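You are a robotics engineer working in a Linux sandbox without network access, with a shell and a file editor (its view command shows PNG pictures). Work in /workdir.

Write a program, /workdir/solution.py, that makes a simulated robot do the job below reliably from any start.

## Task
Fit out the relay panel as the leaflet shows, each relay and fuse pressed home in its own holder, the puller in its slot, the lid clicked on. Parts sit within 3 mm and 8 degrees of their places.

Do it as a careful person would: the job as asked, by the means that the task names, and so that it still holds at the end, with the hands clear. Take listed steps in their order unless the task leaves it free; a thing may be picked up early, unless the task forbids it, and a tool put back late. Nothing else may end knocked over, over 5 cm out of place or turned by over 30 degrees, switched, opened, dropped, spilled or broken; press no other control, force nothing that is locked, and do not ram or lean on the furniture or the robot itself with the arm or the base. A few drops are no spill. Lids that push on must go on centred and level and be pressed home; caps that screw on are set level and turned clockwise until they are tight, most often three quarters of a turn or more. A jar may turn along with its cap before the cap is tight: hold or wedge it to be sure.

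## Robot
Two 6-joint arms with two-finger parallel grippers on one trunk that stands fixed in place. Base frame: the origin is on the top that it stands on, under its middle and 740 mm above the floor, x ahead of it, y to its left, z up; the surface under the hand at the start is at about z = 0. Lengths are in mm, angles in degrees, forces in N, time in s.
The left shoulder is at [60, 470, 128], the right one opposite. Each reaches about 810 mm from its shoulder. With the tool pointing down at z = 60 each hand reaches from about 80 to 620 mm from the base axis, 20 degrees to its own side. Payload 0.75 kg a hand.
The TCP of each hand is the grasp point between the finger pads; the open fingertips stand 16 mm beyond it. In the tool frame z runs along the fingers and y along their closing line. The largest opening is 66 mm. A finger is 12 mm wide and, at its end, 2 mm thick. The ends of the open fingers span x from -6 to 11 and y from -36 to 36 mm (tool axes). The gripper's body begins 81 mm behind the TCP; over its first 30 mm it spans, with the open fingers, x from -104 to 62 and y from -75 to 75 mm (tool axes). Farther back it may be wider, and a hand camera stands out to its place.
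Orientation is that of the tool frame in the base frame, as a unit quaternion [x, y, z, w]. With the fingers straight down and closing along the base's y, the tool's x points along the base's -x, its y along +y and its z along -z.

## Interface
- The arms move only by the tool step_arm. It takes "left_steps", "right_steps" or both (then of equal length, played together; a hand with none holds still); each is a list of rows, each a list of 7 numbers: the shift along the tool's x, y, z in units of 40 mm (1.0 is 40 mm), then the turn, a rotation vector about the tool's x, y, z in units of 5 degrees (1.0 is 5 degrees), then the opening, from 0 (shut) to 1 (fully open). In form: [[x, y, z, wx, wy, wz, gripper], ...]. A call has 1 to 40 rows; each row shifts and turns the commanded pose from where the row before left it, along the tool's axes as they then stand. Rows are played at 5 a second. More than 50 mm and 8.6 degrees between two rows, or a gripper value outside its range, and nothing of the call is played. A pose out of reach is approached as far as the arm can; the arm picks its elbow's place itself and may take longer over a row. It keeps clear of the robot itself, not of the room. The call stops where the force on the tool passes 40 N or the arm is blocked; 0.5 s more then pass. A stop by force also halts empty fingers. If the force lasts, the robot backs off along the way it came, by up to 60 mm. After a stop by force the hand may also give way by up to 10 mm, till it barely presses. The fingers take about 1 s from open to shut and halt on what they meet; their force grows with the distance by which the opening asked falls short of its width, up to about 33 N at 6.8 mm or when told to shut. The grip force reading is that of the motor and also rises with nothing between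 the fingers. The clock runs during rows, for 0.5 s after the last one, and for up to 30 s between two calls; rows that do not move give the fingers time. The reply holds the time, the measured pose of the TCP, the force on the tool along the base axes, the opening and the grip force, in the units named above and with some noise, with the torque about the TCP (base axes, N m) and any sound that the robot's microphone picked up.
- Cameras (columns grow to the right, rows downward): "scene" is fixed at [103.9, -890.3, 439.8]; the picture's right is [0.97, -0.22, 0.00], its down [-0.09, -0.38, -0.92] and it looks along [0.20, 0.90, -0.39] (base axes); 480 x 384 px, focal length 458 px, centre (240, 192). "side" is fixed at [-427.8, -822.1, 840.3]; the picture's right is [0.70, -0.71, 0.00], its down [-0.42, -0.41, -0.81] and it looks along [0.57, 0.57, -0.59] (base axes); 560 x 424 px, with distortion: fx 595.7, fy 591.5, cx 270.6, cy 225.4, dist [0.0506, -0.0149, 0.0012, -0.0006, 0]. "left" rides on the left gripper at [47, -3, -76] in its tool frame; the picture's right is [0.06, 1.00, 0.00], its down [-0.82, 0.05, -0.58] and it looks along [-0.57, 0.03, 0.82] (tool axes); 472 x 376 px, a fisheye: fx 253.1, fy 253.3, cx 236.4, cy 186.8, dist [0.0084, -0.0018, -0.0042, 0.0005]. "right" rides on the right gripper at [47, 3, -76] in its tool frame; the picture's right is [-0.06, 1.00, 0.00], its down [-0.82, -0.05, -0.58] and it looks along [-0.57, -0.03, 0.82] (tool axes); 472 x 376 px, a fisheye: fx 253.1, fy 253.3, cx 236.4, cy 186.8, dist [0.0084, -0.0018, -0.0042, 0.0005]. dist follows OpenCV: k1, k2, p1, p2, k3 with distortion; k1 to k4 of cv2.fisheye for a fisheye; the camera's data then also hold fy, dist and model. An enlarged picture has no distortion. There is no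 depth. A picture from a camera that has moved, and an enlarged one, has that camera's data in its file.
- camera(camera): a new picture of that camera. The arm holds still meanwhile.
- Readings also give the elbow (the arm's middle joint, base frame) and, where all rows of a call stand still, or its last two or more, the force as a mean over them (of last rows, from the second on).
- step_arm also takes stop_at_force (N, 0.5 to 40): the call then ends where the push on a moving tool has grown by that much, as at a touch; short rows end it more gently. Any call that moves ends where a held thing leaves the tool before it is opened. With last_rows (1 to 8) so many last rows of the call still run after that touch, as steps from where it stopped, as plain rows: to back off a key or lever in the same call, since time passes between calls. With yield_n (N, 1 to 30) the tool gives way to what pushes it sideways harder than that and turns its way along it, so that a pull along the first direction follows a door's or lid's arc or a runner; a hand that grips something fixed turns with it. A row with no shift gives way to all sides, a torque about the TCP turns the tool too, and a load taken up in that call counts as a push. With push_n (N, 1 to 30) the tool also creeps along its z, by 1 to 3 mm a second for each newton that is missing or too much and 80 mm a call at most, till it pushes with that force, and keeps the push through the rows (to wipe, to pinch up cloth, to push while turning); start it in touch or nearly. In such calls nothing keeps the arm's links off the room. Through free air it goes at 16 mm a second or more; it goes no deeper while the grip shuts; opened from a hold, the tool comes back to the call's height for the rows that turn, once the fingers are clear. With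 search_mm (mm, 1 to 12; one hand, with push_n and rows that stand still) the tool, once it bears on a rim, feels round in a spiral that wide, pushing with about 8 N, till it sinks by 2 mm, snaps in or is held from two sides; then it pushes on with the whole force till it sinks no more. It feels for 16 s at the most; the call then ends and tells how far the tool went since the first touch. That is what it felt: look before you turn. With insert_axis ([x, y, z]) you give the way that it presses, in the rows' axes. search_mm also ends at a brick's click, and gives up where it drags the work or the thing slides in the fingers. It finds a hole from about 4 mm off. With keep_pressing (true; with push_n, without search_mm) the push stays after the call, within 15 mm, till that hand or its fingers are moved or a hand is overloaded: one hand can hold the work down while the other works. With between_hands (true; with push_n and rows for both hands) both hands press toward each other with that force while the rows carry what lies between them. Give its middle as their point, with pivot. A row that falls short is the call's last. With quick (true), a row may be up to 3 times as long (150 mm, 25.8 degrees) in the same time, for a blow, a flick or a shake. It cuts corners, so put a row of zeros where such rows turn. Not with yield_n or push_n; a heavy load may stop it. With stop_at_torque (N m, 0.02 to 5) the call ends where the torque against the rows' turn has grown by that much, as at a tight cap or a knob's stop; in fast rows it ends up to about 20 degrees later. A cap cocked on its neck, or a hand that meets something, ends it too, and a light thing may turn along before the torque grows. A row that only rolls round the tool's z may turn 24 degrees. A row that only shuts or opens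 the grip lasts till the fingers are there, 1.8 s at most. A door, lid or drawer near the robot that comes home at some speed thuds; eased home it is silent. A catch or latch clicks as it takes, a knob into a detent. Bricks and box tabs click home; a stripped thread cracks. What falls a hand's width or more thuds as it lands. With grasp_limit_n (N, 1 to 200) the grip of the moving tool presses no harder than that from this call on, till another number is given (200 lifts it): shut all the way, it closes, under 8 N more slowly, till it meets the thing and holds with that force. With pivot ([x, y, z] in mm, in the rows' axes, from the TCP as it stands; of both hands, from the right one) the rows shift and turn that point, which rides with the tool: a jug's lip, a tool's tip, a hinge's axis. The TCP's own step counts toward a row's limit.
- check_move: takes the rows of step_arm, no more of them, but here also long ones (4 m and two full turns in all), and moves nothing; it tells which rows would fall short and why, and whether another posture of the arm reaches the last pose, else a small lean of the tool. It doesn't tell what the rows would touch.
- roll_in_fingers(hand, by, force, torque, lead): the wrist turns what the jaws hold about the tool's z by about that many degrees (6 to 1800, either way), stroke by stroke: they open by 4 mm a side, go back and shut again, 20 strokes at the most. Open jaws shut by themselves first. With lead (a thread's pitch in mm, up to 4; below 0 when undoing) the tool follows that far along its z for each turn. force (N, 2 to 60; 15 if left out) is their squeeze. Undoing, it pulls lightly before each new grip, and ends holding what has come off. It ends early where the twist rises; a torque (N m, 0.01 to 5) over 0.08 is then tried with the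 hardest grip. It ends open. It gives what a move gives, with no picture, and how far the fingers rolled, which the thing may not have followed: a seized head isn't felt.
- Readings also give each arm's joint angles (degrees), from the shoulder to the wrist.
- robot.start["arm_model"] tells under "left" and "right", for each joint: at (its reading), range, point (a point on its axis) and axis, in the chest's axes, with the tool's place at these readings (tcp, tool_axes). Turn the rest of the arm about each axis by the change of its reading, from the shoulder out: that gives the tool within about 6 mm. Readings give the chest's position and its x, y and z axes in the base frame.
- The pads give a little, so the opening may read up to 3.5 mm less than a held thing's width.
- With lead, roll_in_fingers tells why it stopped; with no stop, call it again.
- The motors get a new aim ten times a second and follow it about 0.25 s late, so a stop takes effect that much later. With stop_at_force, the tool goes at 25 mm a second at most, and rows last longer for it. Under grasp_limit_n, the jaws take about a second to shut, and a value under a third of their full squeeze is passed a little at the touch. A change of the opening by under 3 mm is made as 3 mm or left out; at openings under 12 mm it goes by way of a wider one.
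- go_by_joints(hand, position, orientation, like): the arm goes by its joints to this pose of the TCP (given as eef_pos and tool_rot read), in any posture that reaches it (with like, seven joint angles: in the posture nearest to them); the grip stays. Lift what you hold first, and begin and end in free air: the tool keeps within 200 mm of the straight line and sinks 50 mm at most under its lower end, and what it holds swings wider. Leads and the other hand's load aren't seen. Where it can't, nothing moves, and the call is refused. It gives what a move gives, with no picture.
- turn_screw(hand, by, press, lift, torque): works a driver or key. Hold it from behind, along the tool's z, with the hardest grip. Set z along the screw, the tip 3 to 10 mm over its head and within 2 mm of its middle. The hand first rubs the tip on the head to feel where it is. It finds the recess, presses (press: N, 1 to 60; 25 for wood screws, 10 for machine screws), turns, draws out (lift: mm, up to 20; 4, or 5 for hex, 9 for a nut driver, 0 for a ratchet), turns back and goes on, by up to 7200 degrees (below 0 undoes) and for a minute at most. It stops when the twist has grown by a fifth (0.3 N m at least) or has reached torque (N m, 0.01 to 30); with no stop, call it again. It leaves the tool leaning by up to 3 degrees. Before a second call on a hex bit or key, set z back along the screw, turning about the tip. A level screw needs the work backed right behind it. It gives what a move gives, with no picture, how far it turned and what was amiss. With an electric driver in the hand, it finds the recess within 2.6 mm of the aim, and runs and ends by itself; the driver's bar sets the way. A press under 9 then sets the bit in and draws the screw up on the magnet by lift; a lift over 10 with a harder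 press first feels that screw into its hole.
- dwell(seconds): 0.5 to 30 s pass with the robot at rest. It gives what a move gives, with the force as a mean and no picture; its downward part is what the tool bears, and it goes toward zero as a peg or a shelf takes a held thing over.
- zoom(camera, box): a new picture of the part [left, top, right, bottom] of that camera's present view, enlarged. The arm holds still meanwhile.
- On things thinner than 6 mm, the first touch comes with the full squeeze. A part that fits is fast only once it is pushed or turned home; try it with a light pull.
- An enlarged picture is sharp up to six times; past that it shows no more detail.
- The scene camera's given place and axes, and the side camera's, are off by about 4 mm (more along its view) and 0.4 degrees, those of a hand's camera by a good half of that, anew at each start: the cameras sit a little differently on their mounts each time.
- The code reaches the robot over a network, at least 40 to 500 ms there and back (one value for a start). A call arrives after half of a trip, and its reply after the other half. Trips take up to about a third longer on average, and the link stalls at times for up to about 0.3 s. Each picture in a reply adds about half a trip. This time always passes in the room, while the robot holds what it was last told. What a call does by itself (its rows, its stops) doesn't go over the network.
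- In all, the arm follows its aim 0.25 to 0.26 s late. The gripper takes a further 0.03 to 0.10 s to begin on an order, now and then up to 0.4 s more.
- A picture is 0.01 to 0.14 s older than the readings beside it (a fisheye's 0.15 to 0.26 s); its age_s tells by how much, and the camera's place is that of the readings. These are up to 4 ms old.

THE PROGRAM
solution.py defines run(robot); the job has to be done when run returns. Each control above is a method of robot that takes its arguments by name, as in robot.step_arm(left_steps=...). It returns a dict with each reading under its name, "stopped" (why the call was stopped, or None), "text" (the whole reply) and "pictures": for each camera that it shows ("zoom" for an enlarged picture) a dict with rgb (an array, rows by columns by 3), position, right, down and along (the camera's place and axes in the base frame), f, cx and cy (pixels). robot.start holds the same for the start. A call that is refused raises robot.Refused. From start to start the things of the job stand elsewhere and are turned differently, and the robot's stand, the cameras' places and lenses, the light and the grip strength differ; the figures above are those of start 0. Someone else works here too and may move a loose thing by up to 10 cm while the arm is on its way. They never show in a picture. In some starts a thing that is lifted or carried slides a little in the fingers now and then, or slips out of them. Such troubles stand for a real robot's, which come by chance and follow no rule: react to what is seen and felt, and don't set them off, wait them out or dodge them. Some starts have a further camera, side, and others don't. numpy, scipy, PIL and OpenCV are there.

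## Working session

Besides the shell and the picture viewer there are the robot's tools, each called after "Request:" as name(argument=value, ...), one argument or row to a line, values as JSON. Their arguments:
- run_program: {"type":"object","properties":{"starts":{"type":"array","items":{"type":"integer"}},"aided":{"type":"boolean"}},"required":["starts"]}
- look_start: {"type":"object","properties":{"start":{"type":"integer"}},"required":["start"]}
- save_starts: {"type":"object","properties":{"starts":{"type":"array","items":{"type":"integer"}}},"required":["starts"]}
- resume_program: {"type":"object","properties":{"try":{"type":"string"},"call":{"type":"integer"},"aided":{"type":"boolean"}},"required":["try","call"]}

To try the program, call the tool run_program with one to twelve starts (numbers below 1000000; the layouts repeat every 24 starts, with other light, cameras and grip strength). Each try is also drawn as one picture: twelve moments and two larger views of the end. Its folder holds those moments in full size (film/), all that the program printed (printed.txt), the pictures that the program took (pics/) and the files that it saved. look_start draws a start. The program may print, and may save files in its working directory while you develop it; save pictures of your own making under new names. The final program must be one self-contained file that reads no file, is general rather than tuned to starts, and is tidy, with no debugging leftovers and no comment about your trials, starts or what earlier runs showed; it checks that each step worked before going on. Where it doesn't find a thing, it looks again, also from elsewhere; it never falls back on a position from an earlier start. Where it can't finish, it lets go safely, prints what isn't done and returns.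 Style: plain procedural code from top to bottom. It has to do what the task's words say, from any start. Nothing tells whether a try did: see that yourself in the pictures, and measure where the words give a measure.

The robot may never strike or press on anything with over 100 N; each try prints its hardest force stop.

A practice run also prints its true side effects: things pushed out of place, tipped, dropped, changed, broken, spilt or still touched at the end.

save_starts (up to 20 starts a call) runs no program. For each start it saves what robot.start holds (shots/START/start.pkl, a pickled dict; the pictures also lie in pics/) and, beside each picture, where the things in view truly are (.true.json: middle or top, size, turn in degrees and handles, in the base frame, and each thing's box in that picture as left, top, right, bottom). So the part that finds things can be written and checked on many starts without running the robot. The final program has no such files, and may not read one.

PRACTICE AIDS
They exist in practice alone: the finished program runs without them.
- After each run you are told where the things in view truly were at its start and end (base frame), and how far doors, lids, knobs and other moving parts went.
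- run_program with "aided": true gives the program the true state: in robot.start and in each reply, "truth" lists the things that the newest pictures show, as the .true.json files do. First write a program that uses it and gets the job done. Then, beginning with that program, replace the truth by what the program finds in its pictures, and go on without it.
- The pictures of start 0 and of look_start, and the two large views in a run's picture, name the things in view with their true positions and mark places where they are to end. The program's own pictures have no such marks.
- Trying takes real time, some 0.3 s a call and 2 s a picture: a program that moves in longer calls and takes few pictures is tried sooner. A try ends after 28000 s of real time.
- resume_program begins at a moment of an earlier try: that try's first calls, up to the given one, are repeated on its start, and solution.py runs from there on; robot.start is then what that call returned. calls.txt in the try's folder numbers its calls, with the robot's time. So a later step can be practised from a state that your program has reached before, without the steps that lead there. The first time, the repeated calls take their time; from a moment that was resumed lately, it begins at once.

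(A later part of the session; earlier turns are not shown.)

```bash
cd /workdir; ls -R runs/003_start0; cat runs/003_start0/calls.txt
```

```text
runs/003_start0:
calls.txt
film
film.png
pics
printed.txt
solution.py

runs/003_start0/film:
00_0s.png
01_0s.png
02_0s.png
03_0s.png
04_0s.png
05_0s.png
06_1s.png
07_1s.png
08_1s.png
09_1s.png
10_1s.png
11_1s.png

runs/003_start0/pics:
000_left.json
000_left.png
000_right.json
000_right.png
000_scene.json
000_scene.png
000_side.json
000_side.png
001_zoom.json
001_zoom.png
002_zoom.json
002_zoom.png
003_zoom.json
003_zoom.png
004_zoom.json
004_zoom.png
005_zoom.json
005_zoom.png
006_zoom.json
006_zoom.png
007_zoom.json
007_zoom.png
008_zoom.json
008_zoom.png
009_zoom.json
009_zoom.png
1 0.1 s zoom
2 0.2 s zoom
3 0.3 s zoom
4 0.5 s zoom
5 0.6 s zoom
6 0.7 s zoom
7 0.9 s zoom
8 1.0 s zoom
9 1.1 s zoom
```

View /workdir/runs/003_start0/film.png

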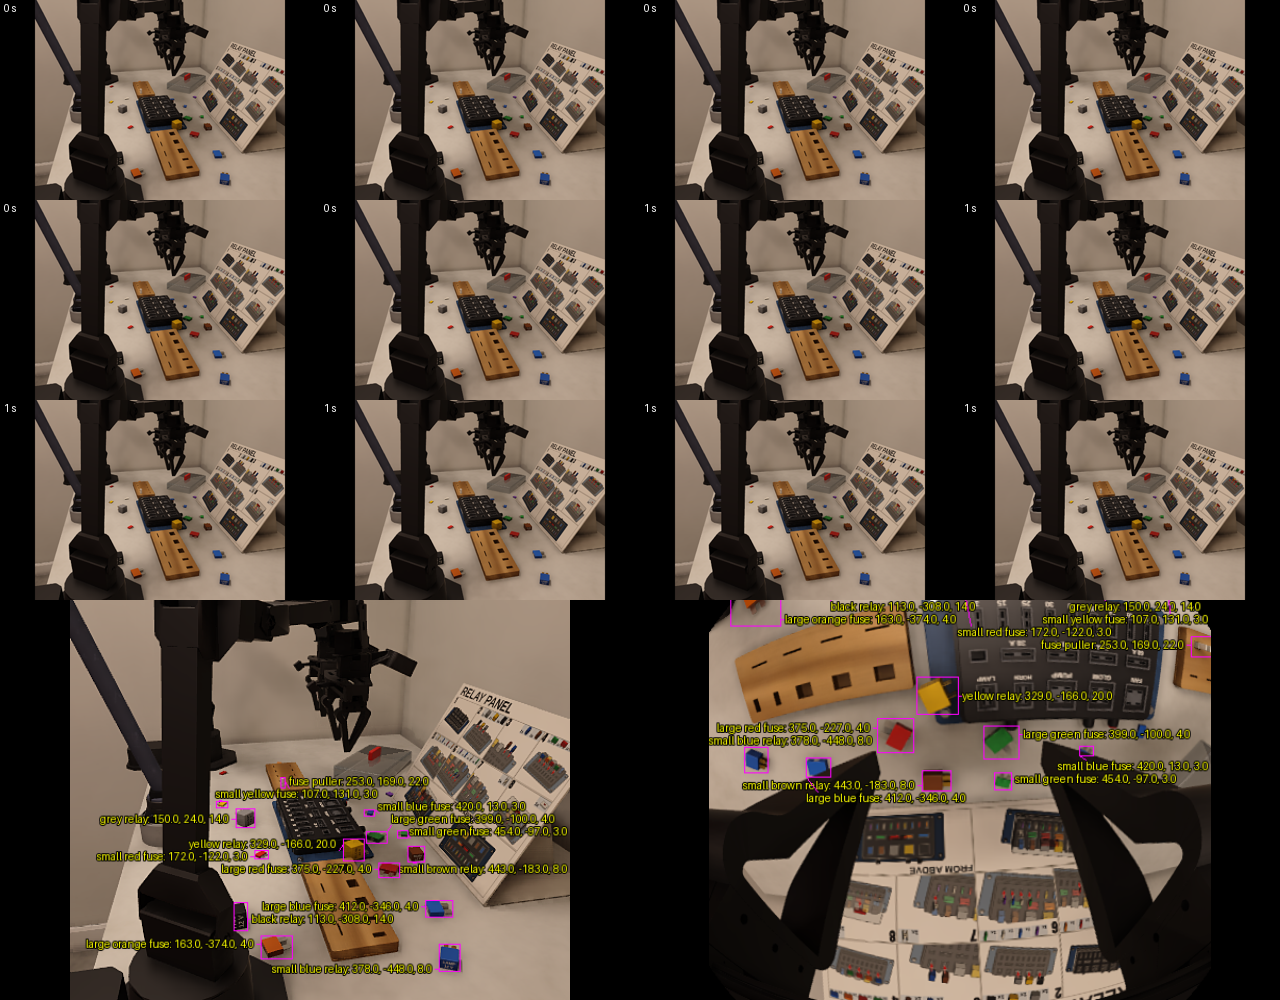

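```bash
cd /workdir; cat > mont.py <<'EOF'
import sys, cv2, numpy as np
def montage(files, out, cols=3, scale=1.0, rot=False):
    ims=[cv2.imread(f) if isinstance(f,str) else f for f in files]
    if rot: ims=[i[::-1,::-1] for i in ims]
    if scale!=1: ims=[cv2.resize(i,None,fx=scale,fy=scale,interpolation=cv2.INTER_CUBIC if scale>1 else cv2.INTER_AREA) for i in ims]
    h=max(i.shape[0] for i in ims); w=max(i.shape[1] for i in ims)
    rows=(len(ims)+cols-1)//cols
    M=np.zeros((rows*h,cols*w,3),np.uint8)
    for k,i in enumerate(ims):
        M[k//cols*h:k//cols*h+i.shape[0],k%cols*w:k%cols*w+i.shape[1]]=i
    cv2.imwrite(out,M)
if __name__=='__main__':
    montage(sys.argv[4:],sys.argv[1],int(sys.argv[2]),abs(float(sys.argv[3])),float(sys.argv[3])<0)
EOF
python3 mont.py pics/m.png 3 1 runs/003_start0/pics/00[1-9]_zoom.png
```

```text
(no output)
```

View /workdir/pics/m.png

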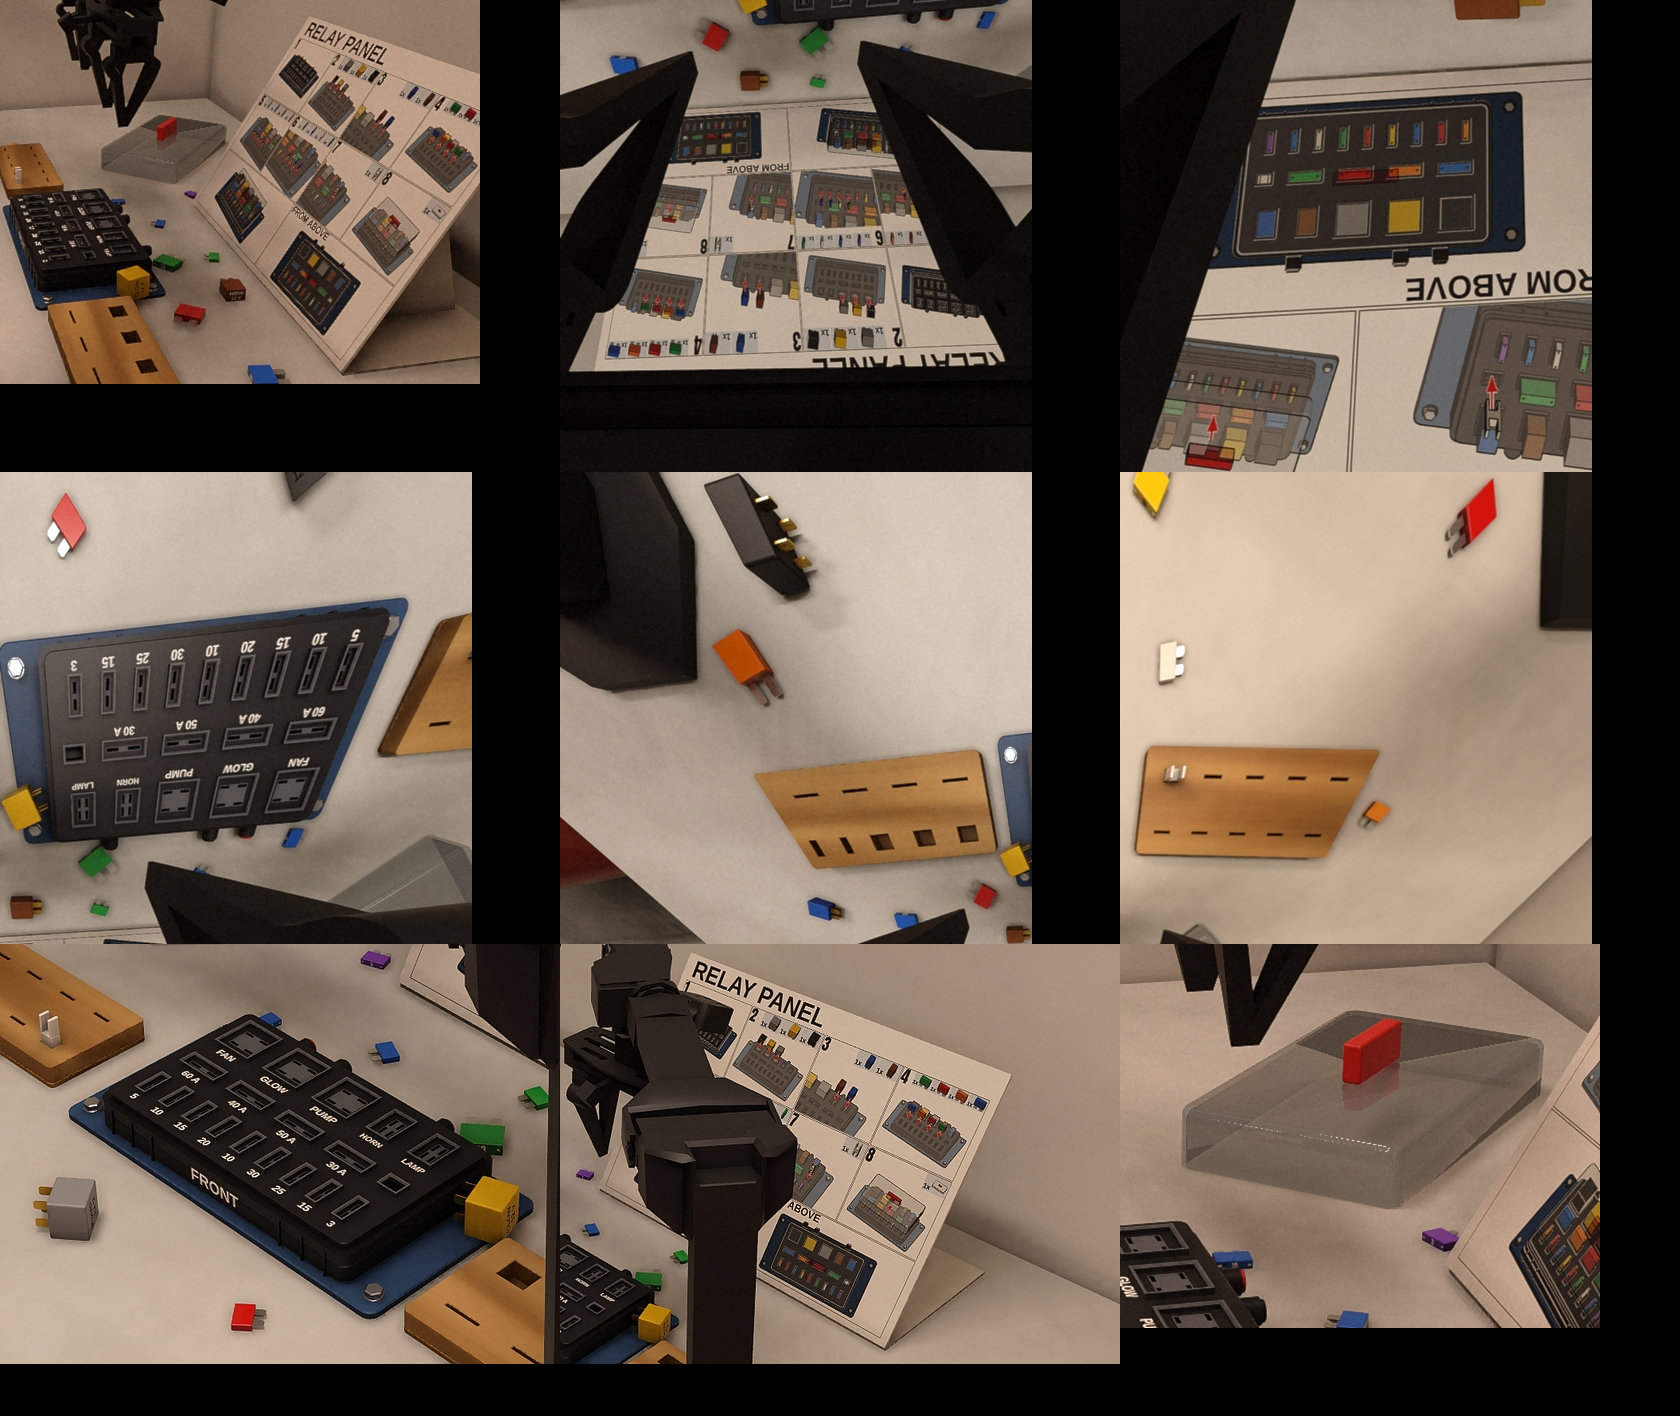

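```bash
cd /workdir; cat > solution.py <<'EOF'
import numpy as np, time
from scipy.spatial.transform import Rotation as Rot
def run(robot):
    s=robot.start
    cmd={h:(np.array(s[h+'_eef_pos']),Rot.from_quat(s[h+'_tool_rot']).as_matrix()) for h in ('left','right')}
    def rows(h,p,R,g=1.0):
        p0,R0=cmd[h]
        rv=Rot.from_matrix(R0.T@R).as_rotvec()
        n=int(max(1,np.ceil(np.linalg.norm(p-p0)/30),np.ceil(np.degrees(np.linalg.norm(rv))/7)))
        out=[]
        for i in range(n):
            Ri=R0@Rot.from_rotvec(rv*i/n).as_matrix()
            out.append(list(Ri.T@(p-p0)/n/40)+list(np.degrees(rv)/n/5)+[g])
        cmd[h]=(p,R)
        return out
    def go(h,p,R,g=1.0):
        t=time.time()
        r=robot.step_arm(**{h+'_steps':rows(h,np.array(p,float),R,g)})
        print('wall',time.time()-t,list(r['pictures']),r['stopped'],p,r[h+'_eef_pos'],r[h+'_tool_rot'],r['clock'])
        return r
    D=np.diag([-1.,1,-1])
    r=go('left',[300,300,220],D)
    print(r['text'])
    r=go('right',[400,-190,220],Rot.from_euler('y',-20,degrees=True).as_matrix()@D)
    t=time.time()
    r=robot.zoom(camera='right', box=[150,40,330,220]); print(time.time()-t)
    for y in (-290,-190,-90):
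      for z in (130,240):
        r=go('right',[430,y,z],Rot.from_euler('y',-35,degrees=True).as_matrix()@D)
        r=robot.zoom(camera='right', box=[150,60,330,240])
    t=time.time()
    r=robot.dwell(seconds=0.5); print(time.time()-t, r['text'])
    r=robot.check_move(left_steps=[[0,0,20,0,0,0,1]]); print(time.time()-t, r)
    r=robot.go_by_joints(hand='right',position=[300,-30,150],orientation=[0,1,0,0]); print(time.time()-t, r['text'])
    r=robot.camera(camera='right'); print(time.time()-t, r['text'])
    r=robot.zoom(camera='right', box=[130,0,330,140])
EOF
```

```text
(no output)
```

Request:
run_program(
  starts=[0],
)

```text
start 0: the program ran to its end; ended at 16 s after 20 calls; force stops 0; side effects: none; picture: runs/004_start0/film.png
truly, at the start (base frame, mm): fuse puller middle [253.0, 169.0, 22.0], turned -90.0 degrees; black relay middle [113.0, -308.0, 14.0], turned 94.0 degrees; yellow relay middle [329.0, -166.0, 20.0], turned -77.0 degrees; grey relay middle [150.0, 24.0, 14.0], turned 129.0 degrees; small brown relay middle [443.0, -183.0, 8.0], turned -4.0 degrees; small blue relay middle [378.0, -448.0, 8.0], turned -29.0 degrees; large blue fuse middle [412.0, -346.0, 4.0], turned -99.0 degrees; large orange fuse middle [163.0, -374.0, 4.0], turned -78.0 degrees; large red fuse middle [375.0, -227.0, 4.0], turned 143.0 degrees; large green fuse middle [399.0, -100.0, 4.0], turned -52.0 degrees; small orange fuse middle [279.0, 383.0, 3.0], turned -108.0 degrees; small red fuse middle [122.0, 339.0, 3.0], turned -132.0 degrees; small blue fuse middle [420.0, 13.0, 3.0], turned 62.0 degrees; small yellow fuse middle [107.0, 131.0, 3.0], turned 59.0 degrees; small red fuse middle [172.0, -122.0, 3.0], turned -139.0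 degrees; small green fuse middle [454.0, -97.0, 3.0], turned 70.0 degrees
truly, at the end (base frame, mm): fuse puller middle [253.0, 169.0, 22.0], turned -90.0 degrees; black relay middle [113.0, -308.0, 14.0], turned 94.0 degrees; yellow relay middle [329.0, -166.0, 20.0], turned -77.0 degrees; grey relay middle [150.0, 24.0, 14.0], turned 129.0 degrees; small brown relay middle [443.0, -183.0, 8.0], turned -4.0 degrees; small blue relay middle [378.0, -448.0, 8.0], turned -29.0 degrees; large blue fuse middle [412.0, -346.0, 4.0], turned -99.0 degrees; large orange fuse middle [163.0, -374.0, 4.0], turned -78.0 degrees; large red fuse middle [375.0, -227.0, 4.0], turned 143.0 degrees; large green fuse middle [399.0, -100.0, 4.0], turned -52.0 degrees; small orange fuse middle [279.0, 383.0, 3.0], turned -108.0 degrees; small red fuse middle [122.0, 339.0, 3.0], turned -132.0 degrees; small blue fuse middle [420.0, 13.0, 3.0], turned 62.0 degrees; small yellow fuse middle [107.0, 131.0, 3.0], turned 59.0 degrees; small red fuse middle [172.0, -122.0, 3.0], turned -139.0 degrees; small green fuse middle [454.0, -97.0, 3.0], turned 70.0 degrees
062316895 [] None [430, -290, 240] [429.0, -290.8, 229.4] [0.002, 0.957, -0.001, 0.291] 6.7
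wall 2.2294235229492188 [] None [430, -190, 130] [427.2, -190.7, 129.1] [0.0, 0.955, 0.0, 0.296] 8.4
wall 1.922135353088379 [] None [430, -190, 240] [428.5, -189.3, 229.2] [0.0, 0.956, -0.005, 0.292] 9.9
wall 2.1037628650665283 [] None [430, -90, 130] [428.9, -93.6, 127.8] [-0.001, 0.955, -0.003, 0.296] 11.6
wall 1.7361698150634766 [] None [430, -90, 240] [431.7, -89.7, 230.0] [-0.001, 0.956, -0.008, 0.293] 13.2
1.2805390357971191 clock: 14.3
left_eef_pos: [297.8, 298.3, 217.1]
left_tool_rot: [-0.002, 1.0, -0.003, -0.003]
left_contact_force: [2.4, -2.6, -0.9]
left_mean force: [1.99, -2.0, 0.9]
left_wrist_torque: [0.05, -0.01, 0.05]
left_grip_width: 66.1
left_gripper_force: 0.1
left_joint angles: [35.5, -12.4, 0.0, 105.6, 0.5, 86.8, 35.6]
left_elbow: [54.9, 474.1, 434.1]
right_eef_pos: [431.2, -89.6, 231.2]
right_tool_rot: [-0.001, 0.956, -0.007, 0.293]
right_contact_force: [0.3, 0.3, -2.6]
right_mean force: [0.08, -0.25, -2.17]
right_wrist_torque: [0.02, -0.05, -0.03]
right_grip_width: 66.1
right_gripper_force: 0.2
right_joint angles: [55.9, 20.9, 0.0, 67.2, -29.4, 74.0, 59.5]
right_elbow: [150.9, -335.1, 387.1]
chest position: [-0.0, 0.1, 128.0]
chest axes: [[1.0, 0.0, 0.0], [0.0, 1.0, 0.0], [0.0, 0.0, 1.0]]
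1.8162915706634521 {'stopped': None, 'text': "left hand would fall short: row 1 (row 1: the arm can't take that pose from this posture; short by 288.0 mm and 0.0 degrees; no clear posture reaches the last pose from here)", 'left hand would fall short': "row 1 (row 1: the arm can't take that pose from this posture; short by 288.0 mm and 0.0 degrees; no clear posture reaches the last pose from here)", 'pictures': {}}
4.1357128620147705 clock: 15.8
left_eef_pos: [297.8, 298.4, 217.1]
left_tool_rot: [-0.002, 1.0, -0.004, -0.003]
left_contact_force: [1.3, -1.6, 1.0]
left_wrist_torque: [0.03, -0.01, 0.04]
left_grip_width: 66.1
left_gripper_force: 0.2
left_joint angles: [35.5, -12.4, 0.0, 105.7, 0.5, 86.8, 35.6]
left_elbow: [54.9, 474.1, 434.1]
right_eef_pos: [299.2, -33.4, 140.5]
right_tool_rot: [-0.003, 1.0, -0.011, -0.005]
right_contact_force: [-4.0, -7.0, -1.9]
right_wrist_torque: [0.0, -0.01, 0.02]
right_grip_width: 66.1
right_gripper_force: 0.1
right_joint angles: [61.3, 30.4, 0.0, 62.8, -0.1, 88.2, 61.0]
right_elbow: [156.9, -291.9, 356.8]
chest position: [-0.0, 0.1, 128.0]
chest axes: [[1.0, 0.0, 0.0], [0.0, 1.0, 0.0], [0.0, 0.0, 1.0]]
5.824743986129761 taken
```

```bash
cd /workdir; d=$(ls -d runs/*|tail -1); cat $d/printed.txt; ls $d/pics | grep png | tr '\n' ' '; cat $d/calls.txt
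```

```text
wall 2.6712028980255127 [] None [300, 300, 220] [298.8, 297.0, 217.7] [-0.002, 1.0, -0.003, -0.002] 2.0
clock: 2.0
left_eef_pos: [298.8, 297.0, 217.7]
left_tool_rot: [-0.002, 1.0, -0.003, -0.002]
left_contact_force: [2.1, -3.1, 1.3]
left_wrist_torque: [0.01, 0.01, 0.08]
left_grip_width: 66.1
left_gripper_force: 0.1
left_joint angles: [35.7, -12.1, 0.0, 105.3, 0.4, 86.8, 35.8]
left_elbow: [56.1, 472.9, 433.7]
right_eef_pos: [317.4, -152.3, 221.3]
right_tool_rot: [-0.003, 1.0, -0.009, -0.008]
right_contact_force: [-0.8, -1.2, -0.9]
right_wrist_torque: [0.04, -0.03, -0.01]
right_grip_width: 66.1
right_gripper_force: 0.1
right_joint angles: [51.0, 10.7, 0.0, 77.5, 0.0, 93.2, 50.5]
right_elbow: [132.0, -381.0, 412.1]
left joints allow a turn about the tool's z of: [210.0, -140.0]
chest position: [-0.0, 0.1, 128.0]
chest axes: [[1.0, 0.0, 0.0], [0.0, 1.0, 0.0], [0.0, 0.0, 1.0]]
wall 1.8688154220581055 [] None [400, -190, 220] [398.8, -187.5, 216.4] [0.0, 0.986, 0.0, 0.169] 3.4
1.6493949890136719
wall 2.3974506855010986 [] None [430, -290, 130] [430.4, -287.6, 128.3] [-0.003, 0.955, 0.004, 0.295] 5.1
wall 2.0468831062316895 [] None [430, -290, 240] [429.0, -290.8, 229.4] [0.002, 0.957, -0.001, 0.291] 6.7
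wall 2.2294235229492188 [] None [430, -190, 130] [427.2, -190.7, 129.1] [0.0, 0.955, 0.0, 0.296] 8.4
wall 1.922135353088379 [] None [430, -190, 240] [428.5, -189.3, 229.2] [0.0, 0.956, -0.005, 0.292] 9.9
wall 2.1037628650665283 [] None [430, -90, 130] [428.9, -93.6, 127.8] [-0.001, 0.955, -0.003, 0.296] 11.6
wall 1.7361698150634766 [] None [430, -90, 240] [431.7, -89.7, 230.0] [-0.001, 0.956, -0.008, 0.293] 13.2
1.2805390357971191 clock: 14.3
left_eef_pos: [297.8, 298.3, 217.1]
left_tool_rot: [-0.002, 1.0, -0.003, -0.003]
left_contact_force: [2.4, -2.6, -0.9]
left_mean force: [1.99, -2.0, 0.9]
left_wrist_torque: [0.05, -0.01, 0.05]
left_grip_width: 66.1
left_gripper_force: 0.1
left_joint angles: [35.5, -12.4, 0.0, 105.6, 0.5, 86.8, 35.6]
left_elbow: [54.9, 474.1, 434.1]
right_eef_pos: [431.2, -89.6, 231.2]
right_tool_rot: [-0.001, 0.956, -0.007, 0.293]
right_contact_force: [0.3, 0.3, -2.6]
right_mean force: [0.08, -0.25, -2.17]
right_wrist_torque: [0.02, -0.05, -0.03]
right_grip_width: 66.1
right_gripper_force: 0.2
right_joint angles: [55.9, 20.9, 0.0, 67.2, -29.4, 74.0, 59.5]
right_elbow: [150.9, -335.1, 387.1]
chest position: [-0.0, 0.1, 128.0]
chest axes: [[1.0, 0.0, 0.0], [0.0, 1.0, 0.0], [0.0, 0.0, 1.0]]
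1.8162915706634521 {'stopped': None, 'text': "left hand would fall short: row 1 (row 1: the arm can't take that pose from this posture; short by 288.0 mm and 0.0 degrees; no clear posture reaches the last pose from here)", 'left hand would fall short': "row 1 (row 1: the arm can't take that pose from this posture; short by 288.0 mm and 0.0 degrees; no clear posture reaches the last pose from here)", 'pictures': {}}
4.1357128620147705 clock: 15.8
left_eef_pos: [297.8, 298.4, 217.1]
left_tool_rot: [-0.002, 1.0, -0.004, -0.003]
left_contact_force: [1.3, -1.6, 1.0]
left_wrist_torque: [0.03, -0.01, 0.04]
left_grip_width: 66.1
left_gripper_force: 0.2
left_joint angles: [35.5, -12.4, 0.0, 105.7, 0.5, 86.8, 35.6]
left_elbow: [54.9, 474.1, 434.1]
right_eef_pos: [299.2, -33.4, 140.5]
right_tool_rot: [-0.003, 1.0, -0.011, -0.005]
right_contact_force: [-4.0, -7.0, -1.9]
right_wrist_torque: [0.0, -0.01, 0.02]
right_grip_width: 66.1
right_gripper_force: 0.1
right_joint angles: [61.3, 30.4, 0.0, 62.8, -0.1, 88.2, 61.0]
right_elbow: [156.9, -291.9, 356.8]
chest position: [-0.0, 0.1, 128.0]
chest axes: [[1.0, 0.0, 0.0], [0.0, 1.0, 0.0], [0.0, 0.0, 1.0]]
5.824743986129761 taken
000_left.png 000_right.png 000_scene.png 000_side.png 003_zoom.png 006_zoom.png 008_zoom.png 010_zoom.png 012_zoom.png 015_zoom.png 017_zoom.png 021_right.png 022_zoom.png 1 2.0 s step_arm
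2 3.4 s step_arm
3 3.5 s zoom
4 5.1 s step_arm
5 5.2 s zoom
6 6.7 s step_arm
7 6.7 s zoom
8 8.4 s step_arm
9 8.5 s zoom
10 9.9 s step_arm
11 10.0 s zoom
12 11.6 s step_arm
13 11.7 s zoom
14 13.2 s step_arm
15 13.2 s zoom
16 14.3 s dwell
17 14.4 s check_move
18 15.8 s go_by_joints
19 15.9 s camera
20 16.0 s zoom
```

```bash
cd /workdir; d=runs/004_start0; python3 mont.py pics/m.png 3 -1 $d/pics/0*_zoom.png $d/pics/021_right.png
```

```text
(no output)
```

View /workdir/pics/m.png

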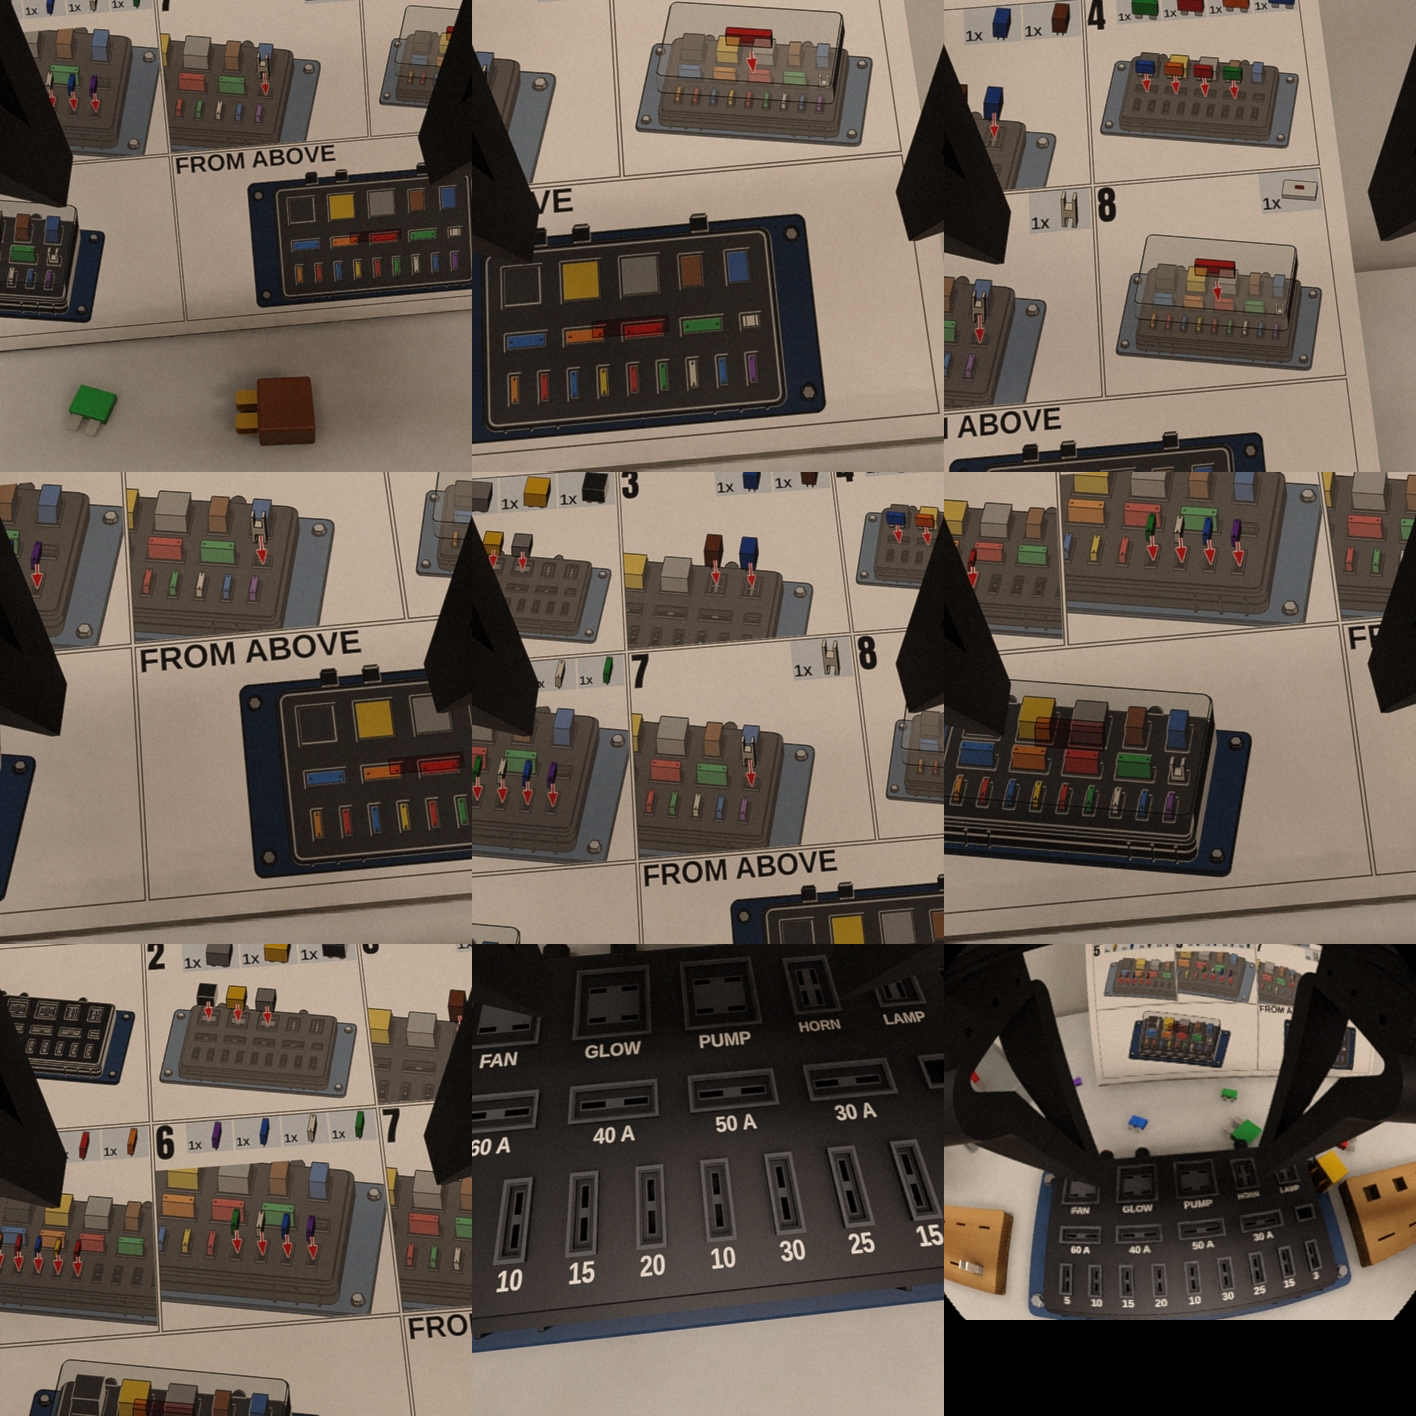

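```bash
cd /workdir; python3 mont.py pics/m.png 4 1 $(for s in 2 3 5 7 9 10 11 13 15 16 17 18; do echo shots/$s/pics/000_scene.png; done)
```

```text
(no output)
```

View /workdir/pics/m.png

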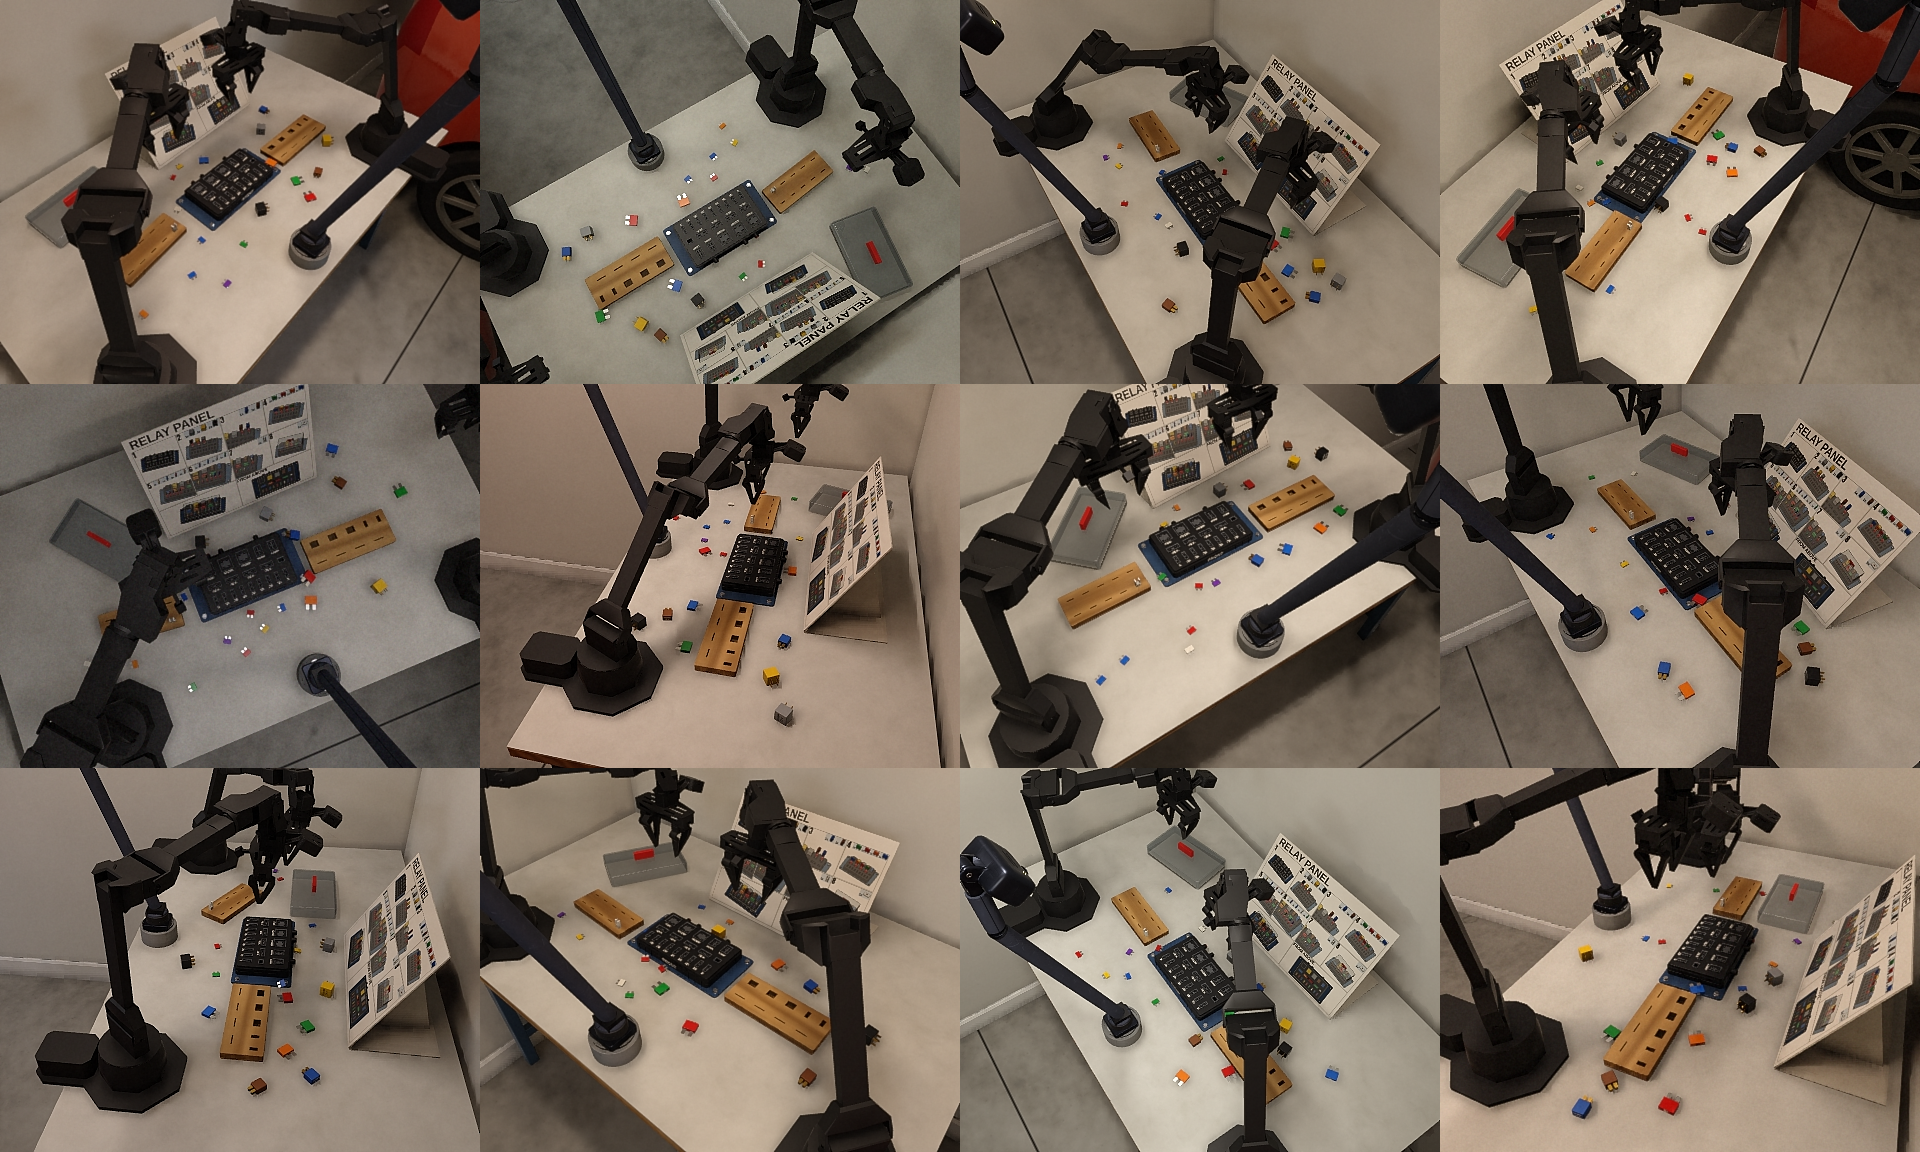

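```bash
mkdir -p /workdir/dev; cd /workdir; cat > dev/base.py <<'EOF'
import numpy as np, time, pickle, cv2
from scipy.spatial.transform import Rotation as Rot
SIDE={'left':1.0,'right':-1.0}
UPPER,BEND,FORE,HAND=305.94,np.radians(11.31),300.0,199.75
def rx(a): c,s=np.cos(a),np.sin(a); return np.array([[1,0,0],[0,c,-s],[0,s,c]])
def ry(a): c,s=np.cos(a),np.sin(a); return np.array([[c,0,s],[0,1,0],[-s,0,c]])
def rz(a): c,s=np.cos(a),np.sin(a); return np.array([[c,-s,0],[s,c,0],[0,0,1]])
def pose(R,p):
    T=np.eye(4); T[:3,:3]=R; T[:3,3]=p; return T
def inv(T): return pose(T[:3,:3].T,-T[:3,:3].T@T[:3,3])
def shoulder(h): return np.array([60,470*SIDE[h],128.])
def fk(h,q):
    m=-SIDE[h]
    W=rz(m*q[0]); F=W@ry(q[1]+q[2])
    w=shoulder(h)+(W@ry(q[1]+BEND))[:,2]*UPPER+F[:,2]*FORE
    R=F@rz(m*q[3])@ry(q[4])@rz(m*q[5])
    return pose(R,w+R[:,2]*HAND)
LIM=np.radians([[-175,175],[-104,70],[2,178],[-175,175],[-105,126],[-175,175]])
def ik(h,T):
    m=-SIDE[h]
    w=T[:3,3]-T[:3,2]*HAND-shoulder(h)
    a=np.arctan2(w[1],w[0]); r=np.hypot(w[0],w[1]); d=np.linalg.norm(w)
    c=(d*d-UPPER**2-FORE**2)/(2*UPPER*FORE)
    if abs(c)>1: return None
    e=np.arccos(c); u=np.arctan2(r,w[2])-np.arctan2(FORE*np.sin(e),UPPER+FORE*np.cos(e))
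    M=(rz(a)@ry(u+e)).T@T[:3,:3]
    return np.array([m*a,u-BEND,e+BEND,m*np.arctan2(M[1,2],M[0,2]),np.arccos(np.clip(M[2,2],-1,1)),m*np.arctan2(M[2,1],-M[2,0])])
def ok(q,margin=np.radians(6)):
    return q is not None and np.all(q>LIM[:,0]+margin) and np.all(q<LIM[:,1]-margin) and q[2]>np.radians(30) and q[4]>np.radians(15)
def read(r,h): return pose(Rot.from_quat(r[h+'_tool_rot']).as_matrix(),r[h+'_eef_pos'])
def joints(r,h): return np.radians(np.delete(r[h+'_joint angles'],2))
def row(A,B,g):
    D=inv(A)@B
    return [float(v) for v in list(D[:3,3]/40)+list(np.degrees(Rot.from_matrix(D[:3,:3]).as_rotvec())/5)+[g]]
DOWN=np.diag([-1.,1,-1])
def toolR(yaw,tilt,side=0):
    # yaw: heading of the tool's -x; tilt>0: camera side up
    return rz(np.radians(yaw))@ry(np.radians(tilt))@rx(np.radians(side))@DOWN
class Arm:
    def __init__(s,robot,h):
        s.robot=robot; s.h=h; s.cmd=read(robot.start,h); s.g=1.0; s.r=robot.start
    def rows(s,T,joint=True,step=35,turn=7.5,g=None):
        if g is not None: s.g=g
        q0,q1=ik(s.h,s.cmd),ik(s.h,T)
        for n in range(1,200):
            if joint: P=[fk(s.h,q0+(q1-q0)*i/n) for i in range(n+1)]
            else:
                rv=Rot.from_matrix(s.cmd[:3,:3].T@T[:3,:3]).as_rotvec()
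                P=[pose(s.cmd[:3,:3]@Rot.from_rotvec(rv*i/n).as_matrix(),s.cmd[:3,3]+(T[:3,3]-s.cmd[:3,3])*i/n) for i in range(n+1)]
            P[0]=s.cmd
            out=[row(a,b,s.g) for a,b in zip(P,P[1:])]
            if all(np.linalg.norm(r[:3])*40<=step and np.linalg.norm(r[3:6])*5<=turn for r in out): break
        s.cmd=T.copy()
        return out
    def go(s,T,joint=True,step=35,turn=7.5,g=None,hold=0,**kw):
        R=s.rows(T,joint,step,turn,g)+[[0,0,0,0,0,0,s.g]]*hold
        for i in range(0,len(R),40):
            s.r=s.robot.step_arm(**{s.h+'_steps':R[i:i+40]},**kw)
        if s.r['stopped']: print('STOP',s.r['stopped'])
        return s.r
def clean(r): return {k:v for k,v in r.items() if k!='pictures'}
EOF
cat > dev/e1.py <<'EOF'
def run(robot):
    log=[]
    A={h:Arm(robot,h) for h in SIDE}
    park={h:pose(toolR(0,0),[300,330*SIDE[h],230]) for h in SIDE}
    rng=np.random.default_rng(1)
    A['left'].go(park['left'])
    for h in ('right','left'):
        a=A[h]; views=[]
        while len(views)<(26 if h=='right' else 14):
            yaw=rng.uniform(-180,180); tilt=rng.choice([0,20,35,45]); 
            R=toolR(yaw,tilt,rng.uniform(-8,8))
            tgt=np.array([295+rng.uniform(-30,30),-45+rng.uniform(-70,70),30])
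            d=rng.uniform(150,230)
            ax=R@np.array([-0.45,0,0.89])
            p=tgt-ax*d-R@np.array([47,0,-76])
            T=pose(R,p); q=ik(h,T)
            w=p-R[:,2]*200
            cam=p+R@np.array([-104,0,-100])
            if ok(q) and p[2]>95 and cam[2]>85 and cam[0]<470 and w[0]<430 and w[0]>130 and cam[0]>110: views.append((q,T))
        views.sort(key=lambda v:v[0][5])
        for q,T in views:
            up=a.cmd.copy(); 
            r=a.go(T,hold=2)
            c=robot.camera(camera=h)
            log.append(dict(h=h,cmd=T,r=clean(r),pic=c['pictures'][h]))
        a.go(park[h])
    pickle.dump(log,open('log.pkl','wb'))
EOF
cat dev/base.py dev/e1.py > solution.py; python3 - <<'EOF'
import sys; sys.path.insert(0,'/workdir/dev')
from base import *
s=pickle.load(open('/workdir/shots/0/start.pkl','rb'))
for h in SIDE:
    print(np.degrees(ik(h,read(s,h))), s[h+'_joint angles'])
    m=s['arm_model'][h]; print(fk(h,np.radians(np.delete(m['at'],2))).round(4), m['tcp'])
EOF
```

```text
[ 5.29422330e+01  2.18765359e+01  6.12022252e+01 -5.51859944e-02
  9.83188615e+01  5.25911410e+01] [52.9, 21.9, 0.0, 61.2, 0.0, 98.2, 52.6]
[[-9.999000e-01  5.400000e-03 -1.470000e-02  3.378557e+02]
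 [ 5.200000e-03  9.998000e-01  1.860000e-02  1.024373e+02]
 [ 1.480000e-02  1.850000e-02 -9.997000e-01  2.200513e+02]
 [ 0.000000e+00  0.000000e+00  0.000000e+00  1.000000e+00]] [337.7, 102.8, 92.3]
[ 5.09939710e+01  1.05666555e+01  7.77162427e+01 -2.97462709e-02
  9.30232461e+01  5.06489671e+01] [51.0, 10.7, 0.0, 77.6, 0.0, 93.0, 50.5]
[[-9.999000e-01 -8.200000e-03 -1.450000e-02  3.180781e+02]
 [-7.900000e-03  9.998000e-01 -1.700000e-02 -1.514752e+02]
 [ 1.460000e-02 -1.690000e-02 -9.998000e-01  2.211964e+02]
 [ 0.000000e+00  0.000000e+00  0.000000e+00  1.000000e+00]] [317.9, -151.8, 93.3]
```

Request:
run_program(
  starts=[0,8],
)

```text
start 0: the program ran to its end; ended at 108 s after 83 calls; force stops 0; side effects: none; picture: runs/005_start0/film.png
truly, at the start (base frame, mm): fuse puller middle [253.0, 169.0, 22.0], turned -90.0 degrees; black relay middle [113.0, -308.0, 14.0], turned 94.0 degrees; yellow relay middle [329.0, -166.0, 20.0], turned -77.0 degrees; grey relay middle [150.0, 24.0, 14.0], turned 129.0 degrees; small brown relay middle [443.0, -183.0, 8.0], turned -4.0 degrees; small blue relay middle [378.0, -448.0, 8.0], turned -29.0 degrees; large blue fuse middle [412.0, -346.0, 4.0], turned -99.0 degrees; large orange fuse middle [163.0, -374.0, 4.0], turned -78.0 degrees; large red fuse middle [375.0, -227.0, 4.0], turned 143.0 degrees; large green fuse middle [399.0, -100.0, 4.0], turned -52.0 degrees; small orange fuse middle [279.0, 383.0, 3.0], turned -108.0 degrees; small red fuse middle [122.0, 339.0, 3.0], turned -132.0 degrees; small blue fuse middle [420.0, 13.0, 3.0], turned 62.0 degrees; small yellow fuse middle [107.0, 131.0, 3.0], turned 59.0 degrees; small red fuse middle [172.0, -122.0, 3.0], turned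 -139.0 degrees; small green fuse middle [454.0, -97.0, 3.0], turned 70.0 degrees
truly, at the end (base frame, mm): fuse puller middle [253.0, 169.0, 22.0], turned -90.0 degrees; black relay middle [113.0, -308.0, 14.0], turned 94.0 degrees; yellow relay middle [329.0, -166.0, 20.0], turned -77.0 degrees; grey relay middle [150.0, 24.0, 14.0], turned 129.0 degrees; small brown relay middle [443.0, -183.0, 8.0], turned -4.0 degrees; small blue relay middle [378.0, -448.0, 8.0], turned -29.0 degrees; large blue fuse middle [412.0, -346.0, 4.0], turned -99.0 degrees; large orange fuse middle [163.0, -374.0, 4.0], turned -78.0 degrees; large red fuse middle [375.0, -227.0, 4.0], turned 143.0 degrees; large green fuse middle [399.0, -100.0, 4.0], turned -52.0 degrees; small orange fuse middle [279.0, 383.0, 3.0], turned -108.0 degrees; small blue fuse middle [420.0, 13.0, 3.0], turned 62.0 degrees; small yellow fuse middle [107.0, 131.0, 3.0], turned 59.0 degrees; small red fuse middle [172.0, -122.0, 3.0], turned -139.0 degrees; small green fuse middle [454.0, -97.0, 3.0], turned 70.0 degrees; small white fuse middle [182.0, 158.0, 3.0], turned 8.0 degrees

start 8: the program ran to its end; ended at 113 s after 83 calls; force stops 0; side effects: none; picture: runs/005_start8/film.png
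truly, at the start (base frame, mm): fuse puller middle [253.0, 169.0, 22.0], turned -90.0 degrees; black relay middle [74.0, -306.0, 14.0], turned 169.0 degrees; yellow relay middle [174.0, -169.0, 14.0], turned 123.0 degrees; grey relay middle [443.0, -98.0, 14.0], turned 110.0 degrees; small brown relay middle [118.0, -74.0, 8.0], turned 97.0 degrees; small blue relay middle [62.0, -217.0, 8.0], turned -19.0 degrees; large blue fuse middle [211.0, -414.0, 4.0], turned 92.0 degrees; large orange fuse middle [439.0, 9.0, 4.0], turned -80.0 degrees; large red fuse middle [414.0, -278.0, 4.0], turned 147.0 degrees; large green fuse middle [357.0, -337.0, 4.0], turned -24.0 degrees; small orange fuse middle [165.0, 163.0, 3.0], turned 86.0 degrees; small red fuse middle [457.0, 65.0, 3.0], turned 127.0 degrees; small blue fuse middle [379.0, -112.0, 6.0], turned 13.0 degrees; small yellow fuse middle [331.0, 412.0, 3.0], turned 86.0 degrees; small red fuse middle [178.0, 427.0, 3.0], turned -79.0 degrees; small green fuse middle [78.0, 194.0, 3.0], turned -168.0 degrees
truly, at the end (base frame, mm): fuse puller middle [253.0, 169.0, 22.0], turned -90.0 degrees; black relay middle [74.0, -306.0, 14.0], turned 169.0 degrees; yellow relay middle [174.0, -169.0, 14.0], turned 123.0 degrees; grey relay middle [443.0, -98.0, 14.0], turned 110.0 degrees; small brown relay middle [118.0, -74.0, 8.0], turned 97.0 degrees; small blue relay middle [62.0, -217.0, 8.0], turned -19.0 degrees; large blue fuse middle [211.0, -414.0, 4.0], turned 92.0 degrees; large orange fuse middle [439.0, 9.0, 4.0], turned -80.0 degrees; large red fuse middle [414.0, -278.0, 4.0], turned 147.0 degrees; large green fuse middle [357.0, -337.0, 4.0], turned -24.0 degrees; small orange fuse middle [165.0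, 163.0, 3.0], turned 86.0 degrees; small red fuse middle [457.0, 65.0, 3.0], turned 127.0 degrees; small blue fuse middle [379.0, -112.0, 6.0], turned 13.0 degrees; small yellow fuse middle [331.0, 412.0, 3.0], turned 86.0 degrees; small red fuse middle [178.0, 427.0, 3.0], turned -79.0 degrees; small green fuse middle [78.0, 194.0, 3.0], turned -168.0 degrees
```

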